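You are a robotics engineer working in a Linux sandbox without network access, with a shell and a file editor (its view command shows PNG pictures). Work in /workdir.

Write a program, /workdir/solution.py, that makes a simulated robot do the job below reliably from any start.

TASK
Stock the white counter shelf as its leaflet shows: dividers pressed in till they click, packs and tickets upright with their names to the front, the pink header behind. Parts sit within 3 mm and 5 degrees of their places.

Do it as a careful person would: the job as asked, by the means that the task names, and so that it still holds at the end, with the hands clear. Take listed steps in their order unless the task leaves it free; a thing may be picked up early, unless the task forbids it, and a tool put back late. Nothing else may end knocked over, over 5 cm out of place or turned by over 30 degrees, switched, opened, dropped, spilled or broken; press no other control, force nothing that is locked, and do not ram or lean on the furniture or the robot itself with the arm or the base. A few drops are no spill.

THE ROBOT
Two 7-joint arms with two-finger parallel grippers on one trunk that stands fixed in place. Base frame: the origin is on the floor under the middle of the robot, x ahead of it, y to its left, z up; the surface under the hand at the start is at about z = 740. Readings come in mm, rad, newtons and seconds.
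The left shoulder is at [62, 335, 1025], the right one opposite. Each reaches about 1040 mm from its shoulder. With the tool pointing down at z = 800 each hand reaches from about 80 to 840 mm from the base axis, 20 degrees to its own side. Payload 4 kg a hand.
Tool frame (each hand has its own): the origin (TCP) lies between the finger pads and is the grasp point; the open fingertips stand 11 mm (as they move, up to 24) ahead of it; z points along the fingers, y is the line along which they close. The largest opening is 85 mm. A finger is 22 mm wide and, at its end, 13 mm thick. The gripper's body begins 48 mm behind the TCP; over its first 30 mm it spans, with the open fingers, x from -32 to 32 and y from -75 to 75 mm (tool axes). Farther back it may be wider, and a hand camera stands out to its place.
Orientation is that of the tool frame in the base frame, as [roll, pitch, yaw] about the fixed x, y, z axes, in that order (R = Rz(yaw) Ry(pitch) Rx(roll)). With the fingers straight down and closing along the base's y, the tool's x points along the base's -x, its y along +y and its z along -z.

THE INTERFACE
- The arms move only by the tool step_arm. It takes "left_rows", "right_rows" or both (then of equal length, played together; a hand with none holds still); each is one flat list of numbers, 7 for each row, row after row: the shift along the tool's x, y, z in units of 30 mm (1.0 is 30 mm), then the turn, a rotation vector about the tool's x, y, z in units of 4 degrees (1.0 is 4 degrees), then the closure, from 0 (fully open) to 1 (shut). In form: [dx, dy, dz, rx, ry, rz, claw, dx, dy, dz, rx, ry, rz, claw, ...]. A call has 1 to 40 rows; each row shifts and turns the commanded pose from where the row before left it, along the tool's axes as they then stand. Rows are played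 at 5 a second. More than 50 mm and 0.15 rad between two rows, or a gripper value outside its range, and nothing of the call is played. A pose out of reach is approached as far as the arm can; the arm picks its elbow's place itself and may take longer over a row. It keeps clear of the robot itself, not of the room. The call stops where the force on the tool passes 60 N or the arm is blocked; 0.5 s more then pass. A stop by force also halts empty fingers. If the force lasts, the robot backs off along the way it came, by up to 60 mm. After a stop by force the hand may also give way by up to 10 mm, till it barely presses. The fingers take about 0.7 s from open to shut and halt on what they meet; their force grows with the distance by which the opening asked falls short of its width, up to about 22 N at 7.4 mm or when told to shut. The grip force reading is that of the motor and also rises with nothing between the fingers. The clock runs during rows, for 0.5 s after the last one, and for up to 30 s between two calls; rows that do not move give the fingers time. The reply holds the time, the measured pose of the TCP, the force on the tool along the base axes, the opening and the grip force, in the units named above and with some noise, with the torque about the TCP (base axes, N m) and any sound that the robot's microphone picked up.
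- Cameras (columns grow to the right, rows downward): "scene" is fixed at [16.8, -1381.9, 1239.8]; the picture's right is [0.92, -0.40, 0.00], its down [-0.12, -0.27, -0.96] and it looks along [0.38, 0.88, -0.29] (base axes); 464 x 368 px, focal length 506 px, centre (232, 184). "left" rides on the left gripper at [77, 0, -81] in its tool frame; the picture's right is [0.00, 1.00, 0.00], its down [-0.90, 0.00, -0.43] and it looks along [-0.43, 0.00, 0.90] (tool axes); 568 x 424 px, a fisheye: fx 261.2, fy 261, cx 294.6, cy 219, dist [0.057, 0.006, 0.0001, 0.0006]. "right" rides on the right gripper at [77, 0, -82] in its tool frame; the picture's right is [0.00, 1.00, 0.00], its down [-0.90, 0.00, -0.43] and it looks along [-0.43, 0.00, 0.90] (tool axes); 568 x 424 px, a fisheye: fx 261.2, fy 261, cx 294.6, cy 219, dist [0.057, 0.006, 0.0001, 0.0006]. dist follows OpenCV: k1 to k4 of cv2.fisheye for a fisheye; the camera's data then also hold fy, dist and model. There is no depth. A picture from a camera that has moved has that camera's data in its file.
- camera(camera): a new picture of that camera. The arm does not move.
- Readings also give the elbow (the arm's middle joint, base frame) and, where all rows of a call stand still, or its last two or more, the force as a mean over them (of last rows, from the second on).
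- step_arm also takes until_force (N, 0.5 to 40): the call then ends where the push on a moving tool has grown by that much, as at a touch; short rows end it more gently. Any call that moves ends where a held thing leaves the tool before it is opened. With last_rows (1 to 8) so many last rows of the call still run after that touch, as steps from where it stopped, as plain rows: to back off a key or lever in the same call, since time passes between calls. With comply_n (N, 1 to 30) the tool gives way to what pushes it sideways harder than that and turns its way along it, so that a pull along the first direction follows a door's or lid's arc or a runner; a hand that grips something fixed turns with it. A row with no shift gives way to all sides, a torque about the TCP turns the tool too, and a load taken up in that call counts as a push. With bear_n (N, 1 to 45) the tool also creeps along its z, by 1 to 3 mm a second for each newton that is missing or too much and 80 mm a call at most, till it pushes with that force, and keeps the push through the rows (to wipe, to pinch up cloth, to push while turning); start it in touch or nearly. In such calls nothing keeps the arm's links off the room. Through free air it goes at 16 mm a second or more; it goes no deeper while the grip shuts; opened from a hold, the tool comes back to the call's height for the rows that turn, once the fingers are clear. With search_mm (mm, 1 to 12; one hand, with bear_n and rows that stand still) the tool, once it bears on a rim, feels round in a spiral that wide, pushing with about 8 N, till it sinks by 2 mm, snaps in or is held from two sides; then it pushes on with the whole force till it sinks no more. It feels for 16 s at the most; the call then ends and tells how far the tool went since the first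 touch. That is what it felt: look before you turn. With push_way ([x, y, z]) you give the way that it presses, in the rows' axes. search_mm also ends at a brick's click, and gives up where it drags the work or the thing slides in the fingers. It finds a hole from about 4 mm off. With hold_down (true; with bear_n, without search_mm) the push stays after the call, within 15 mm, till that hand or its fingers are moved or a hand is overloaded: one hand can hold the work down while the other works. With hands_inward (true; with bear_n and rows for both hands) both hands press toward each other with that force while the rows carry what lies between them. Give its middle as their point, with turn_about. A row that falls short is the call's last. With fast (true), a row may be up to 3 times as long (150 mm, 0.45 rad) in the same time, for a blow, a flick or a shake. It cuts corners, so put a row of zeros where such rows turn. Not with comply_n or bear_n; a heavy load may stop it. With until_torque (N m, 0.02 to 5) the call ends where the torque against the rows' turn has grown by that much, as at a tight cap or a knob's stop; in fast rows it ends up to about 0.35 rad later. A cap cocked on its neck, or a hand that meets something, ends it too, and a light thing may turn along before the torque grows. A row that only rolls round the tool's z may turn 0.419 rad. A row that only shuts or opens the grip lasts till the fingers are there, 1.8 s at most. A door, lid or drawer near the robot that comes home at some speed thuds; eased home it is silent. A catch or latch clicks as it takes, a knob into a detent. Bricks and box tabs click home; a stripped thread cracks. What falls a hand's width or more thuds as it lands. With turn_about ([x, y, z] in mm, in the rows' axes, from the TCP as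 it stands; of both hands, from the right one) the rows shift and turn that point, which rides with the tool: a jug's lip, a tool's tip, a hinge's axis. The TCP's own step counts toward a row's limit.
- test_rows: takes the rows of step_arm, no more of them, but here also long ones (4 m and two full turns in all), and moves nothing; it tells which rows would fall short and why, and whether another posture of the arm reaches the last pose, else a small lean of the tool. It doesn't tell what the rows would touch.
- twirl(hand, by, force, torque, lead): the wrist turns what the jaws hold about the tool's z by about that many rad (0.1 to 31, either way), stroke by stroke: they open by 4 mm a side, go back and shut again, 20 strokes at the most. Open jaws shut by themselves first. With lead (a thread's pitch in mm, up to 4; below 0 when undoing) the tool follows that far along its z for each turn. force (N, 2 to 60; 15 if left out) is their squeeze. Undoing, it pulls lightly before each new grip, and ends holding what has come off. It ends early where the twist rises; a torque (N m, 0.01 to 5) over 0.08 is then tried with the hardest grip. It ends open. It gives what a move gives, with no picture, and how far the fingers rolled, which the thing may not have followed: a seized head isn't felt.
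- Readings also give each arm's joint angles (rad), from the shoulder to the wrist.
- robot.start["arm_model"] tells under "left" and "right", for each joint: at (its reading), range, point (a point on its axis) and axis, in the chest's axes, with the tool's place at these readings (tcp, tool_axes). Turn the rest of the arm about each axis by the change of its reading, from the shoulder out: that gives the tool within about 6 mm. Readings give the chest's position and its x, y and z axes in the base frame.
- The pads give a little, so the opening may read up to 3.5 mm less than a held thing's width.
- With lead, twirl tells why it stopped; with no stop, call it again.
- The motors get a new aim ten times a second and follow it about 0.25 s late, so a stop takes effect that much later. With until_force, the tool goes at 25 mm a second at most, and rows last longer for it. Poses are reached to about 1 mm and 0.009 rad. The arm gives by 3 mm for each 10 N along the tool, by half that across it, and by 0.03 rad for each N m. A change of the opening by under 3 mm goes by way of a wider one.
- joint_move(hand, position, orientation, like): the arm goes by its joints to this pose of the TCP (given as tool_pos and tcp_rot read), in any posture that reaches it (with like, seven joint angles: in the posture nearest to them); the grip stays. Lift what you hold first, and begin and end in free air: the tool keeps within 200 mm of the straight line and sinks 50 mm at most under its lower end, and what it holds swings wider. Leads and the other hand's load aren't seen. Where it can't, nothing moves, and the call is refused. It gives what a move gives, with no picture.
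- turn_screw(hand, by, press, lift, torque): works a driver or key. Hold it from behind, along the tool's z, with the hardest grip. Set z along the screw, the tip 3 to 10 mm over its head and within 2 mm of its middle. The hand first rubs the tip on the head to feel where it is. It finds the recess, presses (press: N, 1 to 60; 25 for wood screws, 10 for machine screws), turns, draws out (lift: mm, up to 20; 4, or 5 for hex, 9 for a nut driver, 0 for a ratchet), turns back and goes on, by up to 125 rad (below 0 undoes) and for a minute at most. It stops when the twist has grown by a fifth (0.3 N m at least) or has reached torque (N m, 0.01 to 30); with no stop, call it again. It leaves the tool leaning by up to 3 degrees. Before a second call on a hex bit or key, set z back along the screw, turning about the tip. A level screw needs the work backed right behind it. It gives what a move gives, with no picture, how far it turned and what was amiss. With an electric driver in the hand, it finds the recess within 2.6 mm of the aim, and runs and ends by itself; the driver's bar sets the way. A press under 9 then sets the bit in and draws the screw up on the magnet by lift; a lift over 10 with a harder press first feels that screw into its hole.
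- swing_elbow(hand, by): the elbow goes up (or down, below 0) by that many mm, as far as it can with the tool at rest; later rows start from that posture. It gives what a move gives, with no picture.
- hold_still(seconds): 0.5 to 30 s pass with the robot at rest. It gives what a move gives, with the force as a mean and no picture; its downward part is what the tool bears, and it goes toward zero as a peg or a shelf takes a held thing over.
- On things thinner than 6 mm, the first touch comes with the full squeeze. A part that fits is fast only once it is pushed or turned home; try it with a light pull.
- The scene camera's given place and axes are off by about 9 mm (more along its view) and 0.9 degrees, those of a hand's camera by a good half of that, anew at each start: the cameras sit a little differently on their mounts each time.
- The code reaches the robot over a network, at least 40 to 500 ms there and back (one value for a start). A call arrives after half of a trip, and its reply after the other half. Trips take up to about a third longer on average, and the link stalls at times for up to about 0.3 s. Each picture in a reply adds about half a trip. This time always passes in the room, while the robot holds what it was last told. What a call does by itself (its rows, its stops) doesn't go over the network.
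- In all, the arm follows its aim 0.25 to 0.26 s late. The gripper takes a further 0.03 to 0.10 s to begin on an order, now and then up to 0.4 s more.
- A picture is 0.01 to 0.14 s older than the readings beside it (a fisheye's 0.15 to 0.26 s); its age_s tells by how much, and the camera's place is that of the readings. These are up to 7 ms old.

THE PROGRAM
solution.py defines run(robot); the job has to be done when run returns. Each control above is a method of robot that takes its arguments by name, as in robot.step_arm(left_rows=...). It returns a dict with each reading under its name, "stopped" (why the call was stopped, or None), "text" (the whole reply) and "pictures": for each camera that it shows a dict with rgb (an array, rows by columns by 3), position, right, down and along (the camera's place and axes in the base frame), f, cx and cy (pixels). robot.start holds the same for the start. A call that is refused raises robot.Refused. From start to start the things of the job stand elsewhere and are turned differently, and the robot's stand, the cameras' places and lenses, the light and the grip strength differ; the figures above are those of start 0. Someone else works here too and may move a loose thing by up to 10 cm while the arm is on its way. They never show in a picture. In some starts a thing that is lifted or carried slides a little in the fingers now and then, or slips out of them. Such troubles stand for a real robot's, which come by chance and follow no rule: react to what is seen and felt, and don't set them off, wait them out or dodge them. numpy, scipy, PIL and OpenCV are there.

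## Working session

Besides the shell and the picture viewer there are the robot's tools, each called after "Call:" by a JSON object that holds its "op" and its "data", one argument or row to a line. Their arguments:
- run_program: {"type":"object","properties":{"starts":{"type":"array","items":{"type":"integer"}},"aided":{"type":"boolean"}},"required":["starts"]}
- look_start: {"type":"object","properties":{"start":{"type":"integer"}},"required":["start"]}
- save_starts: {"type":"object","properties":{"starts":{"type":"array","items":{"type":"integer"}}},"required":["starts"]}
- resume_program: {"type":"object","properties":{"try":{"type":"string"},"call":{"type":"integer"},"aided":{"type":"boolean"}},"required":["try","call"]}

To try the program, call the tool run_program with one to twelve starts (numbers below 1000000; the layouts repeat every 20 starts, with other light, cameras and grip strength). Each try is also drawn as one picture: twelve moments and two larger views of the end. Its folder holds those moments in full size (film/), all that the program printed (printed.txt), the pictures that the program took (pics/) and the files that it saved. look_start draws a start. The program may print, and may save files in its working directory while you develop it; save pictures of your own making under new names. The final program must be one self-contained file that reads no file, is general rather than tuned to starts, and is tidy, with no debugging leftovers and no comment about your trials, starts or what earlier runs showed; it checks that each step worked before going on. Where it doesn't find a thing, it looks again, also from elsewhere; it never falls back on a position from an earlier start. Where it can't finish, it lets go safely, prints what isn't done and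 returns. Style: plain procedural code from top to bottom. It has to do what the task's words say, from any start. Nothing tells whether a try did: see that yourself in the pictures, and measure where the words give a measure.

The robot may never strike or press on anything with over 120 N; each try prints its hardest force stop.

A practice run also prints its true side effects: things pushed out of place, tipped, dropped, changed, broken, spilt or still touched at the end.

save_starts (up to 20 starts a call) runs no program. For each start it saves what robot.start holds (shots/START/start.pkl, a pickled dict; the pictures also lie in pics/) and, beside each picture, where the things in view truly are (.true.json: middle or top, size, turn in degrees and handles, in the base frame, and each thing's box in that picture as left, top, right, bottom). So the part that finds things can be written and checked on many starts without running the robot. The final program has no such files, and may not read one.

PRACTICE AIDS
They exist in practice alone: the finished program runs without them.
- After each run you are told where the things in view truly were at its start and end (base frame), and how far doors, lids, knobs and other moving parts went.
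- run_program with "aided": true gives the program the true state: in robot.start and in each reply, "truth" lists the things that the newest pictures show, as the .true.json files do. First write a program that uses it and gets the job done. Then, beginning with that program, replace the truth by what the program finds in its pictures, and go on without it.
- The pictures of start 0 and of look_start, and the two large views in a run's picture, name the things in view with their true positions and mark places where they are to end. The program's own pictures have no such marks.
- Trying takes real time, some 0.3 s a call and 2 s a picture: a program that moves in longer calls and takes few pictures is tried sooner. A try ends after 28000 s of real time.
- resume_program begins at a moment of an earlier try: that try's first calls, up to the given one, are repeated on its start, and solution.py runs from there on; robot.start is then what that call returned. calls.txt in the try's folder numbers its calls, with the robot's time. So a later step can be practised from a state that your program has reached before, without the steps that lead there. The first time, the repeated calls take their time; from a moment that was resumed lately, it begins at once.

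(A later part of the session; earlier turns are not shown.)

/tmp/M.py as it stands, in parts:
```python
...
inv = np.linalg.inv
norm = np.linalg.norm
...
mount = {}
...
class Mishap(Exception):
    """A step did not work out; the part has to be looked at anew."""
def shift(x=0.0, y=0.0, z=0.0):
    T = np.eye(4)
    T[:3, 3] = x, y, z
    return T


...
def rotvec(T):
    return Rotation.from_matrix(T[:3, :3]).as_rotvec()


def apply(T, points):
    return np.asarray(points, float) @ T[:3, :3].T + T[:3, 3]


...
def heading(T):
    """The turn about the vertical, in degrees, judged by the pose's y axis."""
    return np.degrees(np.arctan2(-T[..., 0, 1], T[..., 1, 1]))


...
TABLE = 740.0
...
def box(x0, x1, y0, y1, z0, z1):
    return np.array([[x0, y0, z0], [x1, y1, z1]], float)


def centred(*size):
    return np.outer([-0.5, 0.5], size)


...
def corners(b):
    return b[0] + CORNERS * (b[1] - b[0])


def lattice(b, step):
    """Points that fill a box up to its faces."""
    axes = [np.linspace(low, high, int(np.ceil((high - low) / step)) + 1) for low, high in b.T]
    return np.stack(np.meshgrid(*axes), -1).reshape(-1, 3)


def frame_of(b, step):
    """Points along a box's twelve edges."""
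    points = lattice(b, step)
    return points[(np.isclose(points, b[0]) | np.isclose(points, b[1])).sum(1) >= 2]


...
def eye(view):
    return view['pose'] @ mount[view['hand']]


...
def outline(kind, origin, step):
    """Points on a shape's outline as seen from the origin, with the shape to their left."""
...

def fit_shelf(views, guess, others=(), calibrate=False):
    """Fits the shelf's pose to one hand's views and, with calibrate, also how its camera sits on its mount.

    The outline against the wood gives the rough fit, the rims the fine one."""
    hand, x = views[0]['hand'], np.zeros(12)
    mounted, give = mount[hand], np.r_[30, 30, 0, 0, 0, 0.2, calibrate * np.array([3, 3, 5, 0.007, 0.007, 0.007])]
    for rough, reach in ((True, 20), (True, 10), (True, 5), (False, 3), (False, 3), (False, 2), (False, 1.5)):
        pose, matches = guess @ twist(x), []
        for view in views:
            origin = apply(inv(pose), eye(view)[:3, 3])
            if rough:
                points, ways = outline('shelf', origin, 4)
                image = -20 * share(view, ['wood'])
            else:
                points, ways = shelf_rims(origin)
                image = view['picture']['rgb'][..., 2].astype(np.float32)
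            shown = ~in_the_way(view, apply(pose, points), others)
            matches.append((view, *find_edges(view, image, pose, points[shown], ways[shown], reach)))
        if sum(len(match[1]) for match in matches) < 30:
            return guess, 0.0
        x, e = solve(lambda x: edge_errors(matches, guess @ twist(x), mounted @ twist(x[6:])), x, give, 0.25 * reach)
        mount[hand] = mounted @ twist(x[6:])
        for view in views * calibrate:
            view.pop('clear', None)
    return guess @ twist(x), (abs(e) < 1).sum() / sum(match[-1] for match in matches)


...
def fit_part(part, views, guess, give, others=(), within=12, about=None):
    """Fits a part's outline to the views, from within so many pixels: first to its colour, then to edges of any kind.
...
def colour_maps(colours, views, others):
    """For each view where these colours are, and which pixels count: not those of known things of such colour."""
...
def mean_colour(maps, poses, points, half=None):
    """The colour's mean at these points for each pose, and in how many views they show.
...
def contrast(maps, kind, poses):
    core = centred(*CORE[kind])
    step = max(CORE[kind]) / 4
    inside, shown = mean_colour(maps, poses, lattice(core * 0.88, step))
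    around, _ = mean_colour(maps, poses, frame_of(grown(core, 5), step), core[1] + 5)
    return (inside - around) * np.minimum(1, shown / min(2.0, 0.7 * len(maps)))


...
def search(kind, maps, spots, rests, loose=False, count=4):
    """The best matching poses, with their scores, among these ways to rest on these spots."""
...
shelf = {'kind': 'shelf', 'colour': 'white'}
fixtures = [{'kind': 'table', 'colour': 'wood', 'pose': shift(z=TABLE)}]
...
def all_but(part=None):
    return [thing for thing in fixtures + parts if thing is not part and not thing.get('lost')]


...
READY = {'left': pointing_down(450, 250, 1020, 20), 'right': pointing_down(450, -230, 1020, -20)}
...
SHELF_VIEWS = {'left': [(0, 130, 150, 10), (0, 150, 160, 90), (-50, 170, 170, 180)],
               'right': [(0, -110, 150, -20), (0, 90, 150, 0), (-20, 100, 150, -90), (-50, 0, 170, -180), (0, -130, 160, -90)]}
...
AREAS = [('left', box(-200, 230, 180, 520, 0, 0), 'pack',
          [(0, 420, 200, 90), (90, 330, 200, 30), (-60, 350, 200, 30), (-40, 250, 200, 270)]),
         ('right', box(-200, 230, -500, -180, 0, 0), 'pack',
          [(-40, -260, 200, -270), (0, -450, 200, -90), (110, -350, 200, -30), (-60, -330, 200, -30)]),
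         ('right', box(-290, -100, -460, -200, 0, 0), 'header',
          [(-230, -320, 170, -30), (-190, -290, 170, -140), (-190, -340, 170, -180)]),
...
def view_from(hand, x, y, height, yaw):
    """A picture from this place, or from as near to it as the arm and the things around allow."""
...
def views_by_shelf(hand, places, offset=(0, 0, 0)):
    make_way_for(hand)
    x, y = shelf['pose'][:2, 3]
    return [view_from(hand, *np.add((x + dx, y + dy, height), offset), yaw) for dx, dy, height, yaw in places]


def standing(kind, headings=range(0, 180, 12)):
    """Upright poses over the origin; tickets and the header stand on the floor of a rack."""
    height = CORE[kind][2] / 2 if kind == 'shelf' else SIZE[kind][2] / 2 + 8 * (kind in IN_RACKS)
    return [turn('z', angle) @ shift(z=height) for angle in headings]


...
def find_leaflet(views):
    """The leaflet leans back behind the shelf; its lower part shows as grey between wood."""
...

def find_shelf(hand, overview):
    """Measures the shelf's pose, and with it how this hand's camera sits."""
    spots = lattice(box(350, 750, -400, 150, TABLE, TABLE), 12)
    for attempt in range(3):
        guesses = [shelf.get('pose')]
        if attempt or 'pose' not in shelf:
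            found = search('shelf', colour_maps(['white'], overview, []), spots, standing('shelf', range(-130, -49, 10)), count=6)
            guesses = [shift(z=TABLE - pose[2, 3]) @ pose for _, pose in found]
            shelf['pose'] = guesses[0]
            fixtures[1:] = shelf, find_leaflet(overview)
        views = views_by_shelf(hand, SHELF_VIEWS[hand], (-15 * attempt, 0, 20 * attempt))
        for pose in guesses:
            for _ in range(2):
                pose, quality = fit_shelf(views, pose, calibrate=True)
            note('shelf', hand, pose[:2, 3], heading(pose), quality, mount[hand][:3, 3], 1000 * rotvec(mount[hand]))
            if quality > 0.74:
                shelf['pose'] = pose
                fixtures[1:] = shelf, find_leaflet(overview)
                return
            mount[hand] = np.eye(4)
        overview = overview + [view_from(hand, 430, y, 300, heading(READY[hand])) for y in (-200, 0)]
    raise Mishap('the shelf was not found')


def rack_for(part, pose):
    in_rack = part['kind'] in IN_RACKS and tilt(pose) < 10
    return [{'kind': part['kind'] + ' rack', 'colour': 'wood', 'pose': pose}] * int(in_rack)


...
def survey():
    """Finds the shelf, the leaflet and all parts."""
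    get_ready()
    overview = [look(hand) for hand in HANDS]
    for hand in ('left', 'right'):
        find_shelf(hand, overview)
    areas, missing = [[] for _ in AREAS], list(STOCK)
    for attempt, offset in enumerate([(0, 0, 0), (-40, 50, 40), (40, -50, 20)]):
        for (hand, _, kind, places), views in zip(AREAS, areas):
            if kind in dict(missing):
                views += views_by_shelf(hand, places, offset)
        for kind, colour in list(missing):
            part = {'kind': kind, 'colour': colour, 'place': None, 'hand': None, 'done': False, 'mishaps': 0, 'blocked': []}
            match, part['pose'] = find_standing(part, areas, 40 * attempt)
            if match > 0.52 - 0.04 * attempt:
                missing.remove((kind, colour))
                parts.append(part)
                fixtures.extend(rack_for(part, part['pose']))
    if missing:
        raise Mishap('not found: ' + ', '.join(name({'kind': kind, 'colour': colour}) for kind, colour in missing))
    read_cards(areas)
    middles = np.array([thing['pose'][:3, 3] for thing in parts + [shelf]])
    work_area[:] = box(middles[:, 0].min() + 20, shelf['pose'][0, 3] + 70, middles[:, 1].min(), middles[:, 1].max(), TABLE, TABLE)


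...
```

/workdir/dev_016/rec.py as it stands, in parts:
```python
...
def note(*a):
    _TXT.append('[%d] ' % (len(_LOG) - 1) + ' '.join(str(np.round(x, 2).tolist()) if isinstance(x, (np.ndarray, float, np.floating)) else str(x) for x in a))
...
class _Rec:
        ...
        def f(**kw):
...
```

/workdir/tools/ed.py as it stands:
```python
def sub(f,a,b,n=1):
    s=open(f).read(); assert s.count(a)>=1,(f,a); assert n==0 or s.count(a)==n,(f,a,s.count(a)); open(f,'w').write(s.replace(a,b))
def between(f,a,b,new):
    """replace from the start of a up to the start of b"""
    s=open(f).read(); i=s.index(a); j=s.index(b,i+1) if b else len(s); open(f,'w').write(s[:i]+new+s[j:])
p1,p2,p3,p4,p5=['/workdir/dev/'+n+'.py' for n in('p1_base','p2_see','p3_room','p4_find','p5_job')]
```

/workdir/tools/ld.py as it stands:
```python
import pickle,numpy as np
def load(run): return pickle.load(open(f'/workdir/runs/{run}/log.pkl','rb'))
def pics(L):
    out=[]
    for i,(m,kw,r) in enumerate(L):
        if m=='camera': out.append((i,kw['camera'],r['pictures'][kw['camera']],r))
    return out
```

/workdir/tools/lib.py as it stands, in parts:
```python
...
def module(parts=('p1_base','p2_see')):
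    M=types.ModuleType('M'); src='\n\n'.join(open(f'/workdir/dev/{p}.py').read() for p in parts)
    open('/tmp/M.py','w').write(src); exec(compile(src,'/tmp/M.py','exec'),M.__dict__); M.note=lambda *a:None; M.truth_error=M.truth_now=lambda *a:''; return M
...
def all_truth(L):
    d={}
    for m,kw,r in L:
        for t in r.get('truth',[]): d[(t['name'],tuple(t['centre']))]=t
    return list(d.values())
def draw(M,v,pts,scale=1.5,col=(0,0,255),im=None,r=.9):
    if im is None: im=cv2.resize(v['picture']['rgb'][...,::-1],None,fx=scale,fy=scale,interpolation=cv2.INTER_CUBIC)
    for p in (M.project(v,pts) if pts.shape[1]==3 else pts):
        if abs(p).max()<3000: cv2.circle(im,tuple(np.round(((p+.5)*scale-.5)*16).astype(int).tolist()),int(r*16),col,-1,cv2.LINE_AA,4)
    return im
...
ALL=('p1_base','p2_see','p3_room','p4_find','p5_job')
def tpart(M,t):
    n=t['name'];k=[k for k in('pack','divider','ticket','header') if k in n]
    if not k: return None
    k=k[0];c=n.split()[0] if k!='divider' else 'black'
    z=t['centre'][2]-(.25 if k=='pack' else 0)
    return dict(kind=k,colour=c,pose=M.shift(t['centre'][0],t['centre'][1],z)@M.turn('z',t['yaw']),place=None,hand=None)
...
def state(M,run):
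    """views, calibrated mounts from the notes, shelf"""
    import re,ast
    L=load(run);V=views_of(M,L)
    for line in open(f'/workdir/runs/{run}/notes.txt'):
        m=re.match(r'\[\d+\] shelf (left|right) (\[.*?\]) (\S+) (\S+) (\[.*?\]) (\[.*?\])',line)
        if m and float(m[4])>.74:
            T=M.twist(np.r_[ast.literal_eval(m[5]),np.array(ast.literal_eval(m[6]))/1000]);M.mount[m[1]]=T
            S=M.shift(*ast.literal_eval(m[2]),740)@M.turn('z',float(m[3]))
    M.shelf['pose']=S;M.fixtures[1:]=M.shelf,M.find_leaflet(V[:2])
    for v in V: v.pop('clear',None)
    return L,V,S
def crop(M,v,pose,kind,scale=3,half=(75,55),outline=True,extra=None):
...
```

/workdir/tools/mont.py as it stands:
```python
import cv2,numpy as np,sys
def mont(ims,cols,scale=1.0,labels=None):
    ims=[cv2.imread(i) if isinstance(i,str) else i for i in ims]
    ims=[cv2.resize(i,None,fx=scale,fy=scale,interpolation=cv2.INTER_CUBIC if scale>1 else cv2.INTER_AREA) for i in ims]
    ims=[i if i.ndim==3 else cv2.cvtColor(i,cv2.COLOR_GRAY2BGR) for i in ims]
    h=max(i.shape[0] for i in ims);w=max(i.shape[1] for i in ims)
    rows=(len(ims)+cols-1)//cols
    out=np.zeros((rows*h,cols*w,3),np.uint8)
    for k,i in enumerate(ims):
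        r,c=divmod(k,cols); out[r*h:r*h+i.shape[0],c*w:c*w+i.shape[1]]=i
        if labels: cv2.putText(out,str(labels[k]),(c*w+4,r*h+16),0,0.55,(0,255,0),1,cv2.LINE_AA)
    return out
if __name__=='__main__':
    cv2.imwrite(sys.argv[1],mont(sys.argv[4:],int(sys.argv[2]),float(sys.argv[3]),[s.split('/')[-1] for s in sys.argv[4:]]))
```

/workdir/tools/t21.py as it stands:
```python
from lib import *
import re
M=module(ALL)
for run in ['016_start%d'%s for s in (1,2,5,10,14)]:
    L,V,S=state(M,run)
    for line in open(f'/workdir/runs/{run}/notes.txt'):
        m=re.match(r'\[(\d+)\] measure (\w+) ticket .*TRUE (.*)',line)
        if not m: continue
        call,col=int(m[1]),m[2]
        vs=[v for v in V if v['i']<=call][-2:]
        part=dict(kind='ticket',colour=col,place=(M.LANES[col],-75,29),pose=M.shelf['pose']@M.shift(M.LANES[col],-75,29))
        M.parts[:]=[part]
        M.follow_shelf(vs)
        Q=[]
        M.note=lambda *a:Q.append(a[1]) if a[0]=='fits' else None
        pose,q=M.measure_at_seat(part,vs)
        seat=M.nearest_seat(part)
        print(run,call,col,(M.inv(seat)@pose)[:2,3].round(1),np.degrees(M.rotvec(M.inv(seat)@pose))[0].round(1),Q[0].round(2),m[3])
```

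```bash
cd /workdir/runs && grep -h "^\[[0-9]*\] shelf [lr]" 016_start{2,9,14,0,1,5,8,24}/notes.txt | cut -c1-150; grep -E "match (white|blue) pack" 016_start{2,9,14}/notes.txt | cut -c1-150 | head -20; cd ../tools; python - <<'E'
from lib import *
for r in ('016_start2','016_start9','016_start14'):
    L=load(r); print([(t['name'],t['centre'],t['yaw']) for t in all_truth(L[:59]) if 'white' in t['name'] and 'ticket' not in t['name'] or 'blue pack' in t['name']])
E
```

```text
[11] shelf left [494.92, -56.57] -84.57 0.82 [4.06, 1.3, 0.25] [3.29, -24.21, 52.37]
[22] shelf right [499.92, -56.37] -81.62 0.96 [-0.96, -1.33, -7.97] [0.43, -5.13, -1.85]
[11] shelf left [499.03, -149.66] -91.94 0.9 [1.74, -1.59, 0.42] [-5.07, 16.12, -20.03]
[22] shelf right [493.75, -149.48] -93.55 0.93 [0.37, 1.83, 3.74] [-4.56, -1.81, 10.2]
[11] shelf left [623.0, -103.73] -90.52 0.94 [-4.8, 2.96, -3.4] [-1.3, -0.9, 11.56]
[22] shelf right [626.32, -103.49] -89.75 0.92 [-1.67, -0.04, -4.63] [7.83, -8.27, -2.93]
[11] shelf left [508.47, -152.39] -93.17 0.9 [-4.81, -1.52, 2.36] [-0.93, -0.53, -2.84]
[22] shelf right [506.95, -151.6] -93.15 0.87 [-1.27, 1.06, -2.99] [-1.02, -2.46, 0.8]
[11] shelf left [504.44, -93.13] -89.91 0.87 [-2.62, 6.74, 0.32] [-3.13, -1.47, 6.81]
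[22] shelf right [505.11, -94.81] -89.8 0.84 [3.21, -0.79, 4.51] [-7.15, -1.82, 2.82]
[11] shelf left [529.9, -87.88] -87.81 0.0 [0.0, 0.0, 0.0] [0.0, 0.0, 0.0]
[11] shelf left [589.56, -113.32] -87.63 0.94 [-1.82, 2.49, -6.63] [0.21, -9.29, -5.78]
[22] shelf right [591.61, -113.65] -87.51 0.92 [4.46, 0.01, 0.67] [-5.68, -3.42, -3.42]
[11] shelf left [563.55, -106.59] -92.2 0.9 [-4.76, 1.81, 1.48] [0.68, 8.18, -3.86]
[22] shelf right [561.71, -108.41] -92.63 0.93 [-1.76, 8.31, 4.98] [-3.95, 4.94, -11.19]
[11] shelf left [569.87, -92.28] -90.79 0.89 [3.14, 0.86, 0.16] [-0.17, 2.99, 8.55]
[22] shelf right [571.81, -90.83] -90.39 0.91 [2.16, -2.15, -3.1] [-2.96, -8.22, -6.04]
016_start2/notes.txt:[59] match white pack False [627.45, 280.87, 775.75] -152.92 0.0 0.79 0.49 [1.64, 1.13, 1.63, 1.12]
016_start2/notes.txt:[59] match white pack False [414.32, -337.4, 775.75] -90.09 0.0 0.88 0.91 [2.7, 1.64, 2.69, 1.64]
016_start2/notes.txt:[59] match blue pack False [534.02, 214.07, 775.75] -101.76 0.0 0.81 0.5 [1.99, 1.29, 1.98, 1.28]
016_start2/notes.txt:[59] match blue pack False [435.01, -451.43, 775.75] 20.43 0.0 0.85 0.93 [1.62, 2.74, 1.62, 2.74]
016_start2/notes.txt:[59] match white pack False [627.45, 280.86, 775.75] -152.95 0.0 0.79 0.49 [1.64, 1.13, 1.65, 1.13]
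016_start2/notes.txt:[59] match white pack False [728.77, -256.67, 775.75] 178.87 0.0 0.47 0.57 [1.03, 0.81, 1.04, 0.81]
016_start2/notes.txt:[59] match blue pack False [534.03, 214.09, 775.75] -101.76 0.0 0.81 0.5 [1.98, 1.27, 1.99, 1.29]
016_start2/notes.txt:[59] match blue pack False [568.85, -391.2, 775.75] 91.56 0.0 0.01 0.0 [-0.13, 0.22, -0.06, 0.01]
016_start9/notes.txt:[60] match white pack False [614.73, 260.96, 775.75] -68.92 0.0 0.84 0.59 [2.08, 1.31, 2.04, 1.27]
016_start9/notes.txt:[60] match white pack False [389.01, -415.8, 775.75] -133.0 0.0 0.9 0.84 [2.52, 1.6, 2.52, 1.6]
016_start9/notes.txt:[60] match blue pack False [624.62, 120.87, 775.75] -101.73 0.0 0.82 0.5 [2.16, 1.45, 2.13, 1.42]
016_start9/notes.txt:[60] match blue pack False [371.12, -534.64, 775.75] -86.27 0.0 0.86 0.86 [2.63, 1.48, 2.62, 1.48]
016_start9/notes.txt:[60] match white pack False [614.72, 260.96, 775.75] -68.94 0.0 0.85 0.59 [2.08, 1.31, 2.05, 1.27]
016_start9/notes.txt:[60] match white pack False [692.48, -409.57, 775.75] -179.85 0.0 0.51 0.61 [0.98, 1.11, 0.97, 1.1]
016_start9/notes.txt:[60] match blue pack False [624.63, 120.84, 775.75] -101.71 0.0 0.82 0.5 [2.15, 1.44, 2.13, 1.41]
016_start9/notes.txt:[60] match blue pack False [541.53, -417.0, 775.75] -130.44 0.0 0.0 0.19 [0.31, 0.16, 0.04, 0.22]
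016_start9/notes.txt:[393] match white pack False [421.29, -644.45, 775.75] 0.15 0.0 0.35 0.17 [0.52, 0.48, 0.47, 0.46]
016_start9/notes.txt:[393] match white pack True [380.78, -667.38, 746.27] -13.04 92.95 0.37 0.27 [0.58, 0.64, 0.61, 0.64, 0.61, 0.63, 0.61, 0.59]
016_start9/notes.txt:[402] match white pack False [411.8, -664.62, 775.75] 105.94 0.0 0.18 0.08 [0.23, 0.22, 0.25, 0.22]
016_start9/notes.txt:[402] match white pack True [381.91, -670.91, 732.21] 117.71 88.7 0.3 0.0 [0.3, 0.3, 0.3, 0.3, 0.29, 0.29, 0.29, 0.29]
[('white travel pack', [630.0, 287.0, 776.0], -151.0), ('white travel pack', [414.0, -338.0, 776.0], -90.0)]
[('white travel pack', [616.0, 258.0, 776.0], -68.0), ('white travel pack', [389.0, -416.0, 776.0], -133.0)]
[('white travel pack', [760.0, 236.0, 776.0], -87.0), ('white travel pack', [488.0, -345.0, 776.0], -107.0)]
```

```bash
cd /workdir/tools && python - <<'E'
from lib import *
M=module(ALL)
L,V,S=state(M,'016_start14')
p=max([tpart(M,t) for t in all_truth(L[:60]) if t['name']=='white travel pack'],key=lambda p:p['pose'][0,3])
vs=V[10:14]
maps=M.colour_maps(['white'],vs,M.all_but())
print(M.contrast(maps,'pack',p['pose'][None]))
spots=M.lattice(M.AREAS[0][1]+S[:3,3],7)
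centres=np.array([M.shift(x,y,z+35.75) for x,y,z in spots])
colour,shown=M.mean_colour(maps,centres,M.corners(M.centred(2,2,2)))
around,_=M.mean_colour(maps,centres,M.frame_of(M.centred(1.4,1.4,0)*72,36))
k=M.norm(spots[:,:2]-p['pose'][:2,3],axis=1).argmin()
sc=(around/2-colour)*np.minimum(1,shown/2)
print(colour[k],around[k],shown[k],(sc<sc[k]).sum(),len(spots))
print([(round(s,2),T[:3,3].round()) for s,T in M.search('pack',maps,spots,M.standing('pack',range(-180,1,12)))])
ims=[]
for v,(_,m) in zip(vs,maps):
    pts,_=M.outline('pack',M.apply(M.inv(p['pose']),M.eye(v)[:3,3]),6)
    ims.append(draw(M,v,M.apply(p['pose'],pts),scale=1))
cv2.imwrite('/workdir/view/a.png',mont(ims,4,.8))
E
grep "match white" ../runs/016_start14/notes.txt | head -4 | cut -c1-130
```

```text
[0.]
0.0 0.0 0.0 408 3150
[(np.float64(0.2), array([582., 204., 776.])), (np.float64(0.2), array([454., 331., 776.])), (np.float64(0.19), array([459., 318., 776.])), (np.float64(0.18), array([459., 325., 776.]))]
[59] match white pack False [758.55, 234.01, 775.75] -87.81 0.0 0.84 0.84 [2.49, 1.51, 2.46, 1.48]
[59] match white pack False [488.29, -345.48, 775.75] -106.73 0.0 0.9 0.77 [2.38, 1.49, 2.38, 1.49]
[59] match white pack False [747.86, 104.06, 775.75] -89.71 0.0 0.67 0.5 [1.04, 1.0, 1.18, 1.16]
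[59] match white pack False [488.29, -345.48, 775.75] -106.75 0.0 0.9 0.77 [2.38, 1.49, 2.38, 1.49]
```

View /workdir/view/a.png

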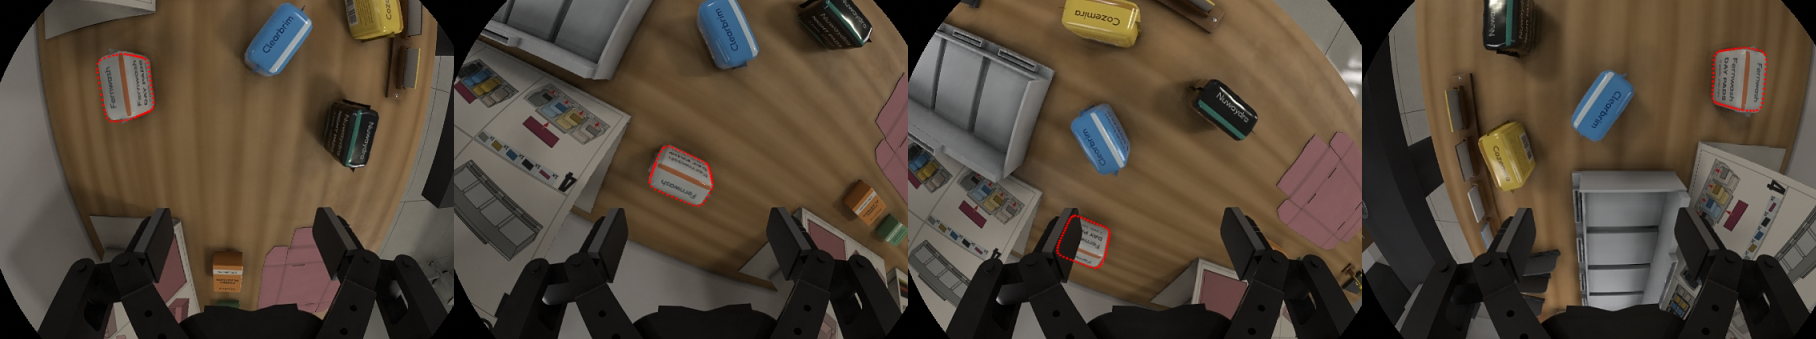

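```bash
cd /workdir/tools && python - <<'E'
from lib import *
M=module(ALL);N=[];M.note=lambda *a:N.append(a)
L=load('016_start14');print({t['name'] for t in all_truth(L[:60])})
ims=[]
for run in ['016_start%d'%s for s in(14,17,0,1,2,3,5,8,9,10,24,26)]+['015_start11','015_start13']:
    N.clear();L,V,S=state(M,run)
    print(run,N[-1][1],round(N[-1][2],2),[l.strip()[:45] for l in open(f'/workdir/runs/{run}/notes.txt') if 'leaflet' in l][:4])
    if run in('016_start14','016_start2'):
        for v in V[:2]:
            ims.append(draw(M,v,M.apply(M.fixtures[2]['pose'],M.frame_of(M.box(-210,210,0,0,0,310),8)),scale=1))
cv2.imwrite('/workdir/view/a.png',mont(ims,4,.8))
E
```

```text
{'black travel pack', 'yellow travel pack', 'yellow lane ticket', 'white travel pack', 'pink header board', 'black lane ticket', 'lane divider', 'counter shelf', 'blue lane ticket', 'blue travel pack', 'white lane ticket'}
016_start14 [125. 175.] 2.0 ['[4] leaflet [125.0, 175.0] 1.87', '[11] leaflet [145.0, -5.0] 2.3', '[22] leaflet [140.0, -10.0] 2.35']
016_start17 [115.  10.] 2.14 ['[4] leaflet [120.0, 10.0] 2.43', '[11] leaflet [115.0, 25.0] 2.14', '[22] leaflet [85.0, 190.0] 2.33']
016_start0 [110.  15.] 3.04 ['[4] leaflet [100.0, -20.0] 2.7', '[11] leaflet [110.0, 15.0] 3.06', '[22] leaflet [110.0, 15.0] 3.04']
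016_start1 [125.  25.] 3.35 ['[4] leaflet [125.0, 25.0] 3.13', '[11] leaflet [125.0, 15.0] 3.17', '[22] leaflet [125.0, 15.0] 3.21']
016_start2 [125. -15.] 2.99 ['[4] leaflet [105.0, -10.0] 3.51', '[11] leaflet [130.0, -10.0] 3.06', '[22] leaflet [125.0, -15.0] 3.01']
016_start3 [100. -20.] 3.07 ['[4] leaflet [145.0, -50.0] 2.13', '[11] leaflet [95.0, -20.0] 3.01', '[22] leaflet [100.0, -20.0] 3.07']
016_start5 [110.  20.] 2.53 ['[4] leaflet [125.0, -10.0] 2.56', '[11] leaflet [110.0, 15.0] 2.56', '[22] leaflet [110.0, 20.0] 2.53']
016_start8 [125.   5.] 3.24 ['[4] leaflet [130.0, -20.0] 3.22', '[11] leaflet [120.0, 0.0] 3.21', '[22] leaflet [120.0, 0.0] 3.29']
016_start9 [125. -65.] 3.08 ['[4] leaflet [120.0, -65.0] 3.22', '[11] leaflet [120.0, -55.0] 3.06', '[22] leaflet [125.0, -65.0] 3.06']
016_start10 [125. -15.] 3.14 ['[4] leaflet [115.0, -25.0] 3.24', '[11] leaflet [110.0, -30.0] 3.13', '[22] leaflet [125.0, -15.0] 3.13']
016_start24 [ 150. -100.] 2.34 ['[4] leaflet [130.0, 25.0] 2.11', '[11] leaflet [165.0, -115.0] 2.39', '[22] leaflet [165.0, -115.0] 2.35']
016_start26 [135.  55.] 2.78 ['[4] leaflet [130.0, 55.0] 2.45', '[11] leaflet [100.0, 40.0] 2.55', '[22] leaflet [100.0, 40.0] 2.56']
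015_start11 [115. -30.] 2.86 ['[4] leaflet [120.0, -10.0] 2.42', '[11] leaflet [115.0, -25.0] 2.83', '[22] leaflet [115.0, -20.0] 2.9']
015_start13 [110.  15.] 2.88 ['[4] leaflet [110.0, 10.0] 2.98', '[11] leaflet [105.0, 10.0] 3.09', '[22] leaflet [110.0, 15.0] 2.89']
```

View /workdir/view/a.png

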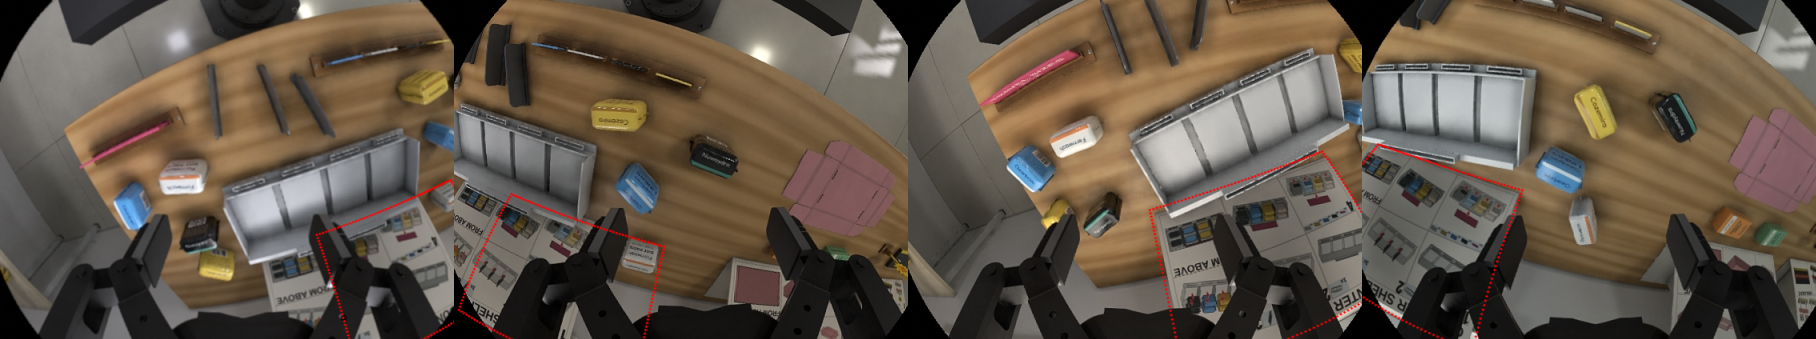

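```bash
cd /workdir/tools && python - <<'E'
from ed import *
sub(p2,'''def fit_shelf(views, guess, others=(), calibrate=False):
    """Fits the shelf's pose to one hand's views and, with calibrate, also how its camera sits on its mount.
''','''def fit_shelf(views, guess, others=(), calibrate=False, known=False):
    """Fits the shelf's pose, unless it is known, to one hand's views; with calibrate, also how that camera sits on its mount.
''')
sub(p2,'''    mounted, give = mount[hand], np.r_[30, 30, 0, 0, 0, 0.2, calibrate * np.array([3, 3, 5, 0.007, 0.007, 0.007])]
''','''    mounted = mount[hand]
    give = np.r_[np.multiply([30, 30, 0, 0, 0, 0.2], not known), np.multiply([3, 3, 5, 0.007, 0.007, 0.007], calibrate)]
''')
between(p4,'def find_shelf(','def rack_for(','''def find_shelf(hand, seen):
    """Measures the shelf's pose, and with it how this hand's camera sits; gives the views that served for it."""
    spots = lattice(box(350, 750, -400, 150, TABLE, TABLE), 12)
    for attempt in range(3):
        guesses = [shelf.get('pose')]
        if attempt or 'pose' not in shelf:
            found = search('shelf', colour_maps(['white'], seen, []), spots, standing('shelf', range(-130, -49, 10)), count=6)
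            guesses = [shift(z=TABLE - pose[2, 3]) @ pose for _, pose in found]
            shelf['pose'] = guesses[0]
            fixtures[1:] = shelf, find_leaflet(seen)
        views = views_by_shelf(hand, SHELF_VIEWS[hand], (-15 * attempt, 0, 20 * attempt))
        for pose in guesses:
            for _ in range(2):
                pose, quality = fit_shelf(views, pose, calibrate=True)
            note('shelf', hand, pose[:2, 3], heading(pose), quality, mount[hand][:3, 3], 1000 * rotvec(mount[hand]))
            if quality > 0.74:
                shelf['pose'] = pose
                fixtures[1:] = shelf, find_leaflet(seen + views)
                return views
            mount[hand] = np.eye(4)
        seen = seen + [view_from(hand, 430, y, 300, heading(READY[hand])) for y in (-200, 0)]
    raise Mishap('the shelf was not found')


''')
sub(p4,'''    for hand in ('left', 'right'):
        find_shelf(hand, overview)
''','''    from_left = find_shelf('left', overview)
    find_shelf('right', overview + from_left)
    mount['left'] = np.eye(4)
    for _ in range(2):
        _, quality = fit_shelf(from_left, shelf['pose'], calibrate=True, known=True)
    note('left again', quality, mount['left'][:3, 3], 1000 * rotvec(mount['left']))
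''')
sub('/workdir/tools/lib.py',"    M.shelf['pose']=S;M.fixtures[1:]=M.shelf,M.find_leaflet(V[:2])\n    for v in V: v.pop('clear',None)\n    return L,V,S","""    M.mount['left']=np.eye(4)
    for v in V: v.pop('clear',None)
    for _ in range(2): M.leftq=M.fit_shelf(V[2:5],S,calibrate=True,known=True)[1]
    for v in V: v.pop('clear',None)
    M.shelf['pose']=S;M.fixtures[1:]=M.shelf,M.find_leaflet(V[:10])
    return L,V,S""")
E
python - <<'E'
from lib import *
M=module(ALL);N=[];M.note=lambda *a:N.append(a)
ims=[]
for run in ['016_start%d'%s for s in(14,17,0,1,2,3,5,8,9,10,24,26)]+['015_start11','015_start13']:
    N.clear();L,V,S=state(M,run)
    M.find_leaflet(V[:5]);M.find_leaflet(V[:18])
    print(run,[(n[1],round(n[2],2)) for n in N],round(M.leftq,2),M.mount['left'][:3,3].round(1),(1000*M.rotvec(M.mount['left'])).round())
    if run in('016_start14','016_start24','016_start26','016_start17'):
        for v in (V[11],V[16]):
            ims.append(draw(M,v,M.apply(M.fixtures[2]['pose'],M.frame_of(M.box(-210,210,0,0,0,310),8)),scale=1))
cv2.imwrite('/workdir/view/a.png',mont(ims,4,.75))
E
```

```text
016_start14 [(array([95., 30.]), np.float64(3.01)), (array([100.,  30.]), np.float64(3.15)), (array([100.,  30.]), np.float64(2.57))] 0.75 [-2.3  3.9  0.1] [ 2. -9. -7.]
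016_start17 [(array([100.,  25.]), np.float64(2.52)), (array([115.,   5.]), np.float64(2.21)), (array([105.,  25.]), np.float64(2.42))] 0.78 [-1.8 -4.1 -2.1] [-1. -1. -8.]
016_start0 [(array([100.,   5.]), np.float64(2.62)), (array([105.,   5.]), np.float64(3.05)), (array([100.,  10.]), np.float64(2.3))] 0.67 [-3.2  0.1  3.2] [ 6. -4.  3.]
016_start1 [(array([130.,  30.]), np.float64(2.56)), (array([130.,  30.]), np.float64(3.07)), (array([130.,  30.]), np.float64(2.41))] 0.76 [-3.3  6.7  0.2] [-3.  0.  4.]
016_start2 [(array([135.,  -5.]), np.float64(3.08)), (array([135., -15.]), np.float64(3.14)), (array([135.,  -5.]), np.float64(3.05))] 0.75 [ 2.  -3.4 -2.7] [-19.  -3.  12.]
016_start3 [(array([ 95., -10.]), np.float64(3.3)), (array([100.,  -5.]), np.float64(3.09)), (array([95., -5.]), np.float64(2.61))] 0.67 [ 2.9  1.2 11.7] [ 14. -14. -15.]
016_start5 [(array([120.,  15.]), np.float64(2.25)), (array([95., 10.]), np.float64(2.43)), (array([120.,  15.]), np.float64(2.07))] 0.59 [-7.7  7.6 -3.8] [24. 14. -9.]
016_start8 [(array([120.,   0.]), np.float64(3.06)), (array([120.,   0.]), np.float64(3.07)), (array([120.,   0.]), np.float64(2.65))] 0.65 [-7.1 -1.5  4.8] [-8. 24. 11.]
016_start9 [(array([120., -75.]), np.float64(2.84)), (array([120., -65.]), np.float64(2.95)), (array([120., -70.]), np.float64(2.68))] 0.76 [ 5.  -1.1  0.7] [-1.  1. 10.]
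016_start10 [(array([120., -35.]), np.float64(3.02)), (array([125., -25.]), np.float64(3.15)), (array([120., -30.]), np.float64(2.94))] 0.71 [ 3.6 -4.9  5.2] [12.  2.  8.]
016_start24 [(array([ 165., -120.]), np.float64(2.59)), (array([ 165., -120.]), np.float64(2.65)), (array([ 165., -110.]), np.float64(2.31))] 0.75 [ 1.6  0.4 -0.2] [-3.  8. -1.]
016_start26 [(array([105.,  50.]), np.float64(3.08)), (array([105.,  45.]), np.float64(3.39)), (array([110.,  50.]), np.float64(2.8))] 0.68 [4.7 1.5 4.8] [  3. -17. -11.]
015_start11 [(array([115., -30.]), np.float64(2.77)), (array([115., -35.]), np.float64(2.94)), (array([120., -30.]), np.float64(2.54))] 0.82 [ 3.2 -3.8 -6.4] [ 2. -7. -1.]
015_start13 [(array([100.,  20.]), np.float64(3.04)), (array([105.,  20.]), np.float64(3.22)), (array([105.,  25.]), np.float64(2.83))] 0.66 [8.4 6.  7.8] [ 19. -20.  -4.]
```

View /workdir/view/a.png

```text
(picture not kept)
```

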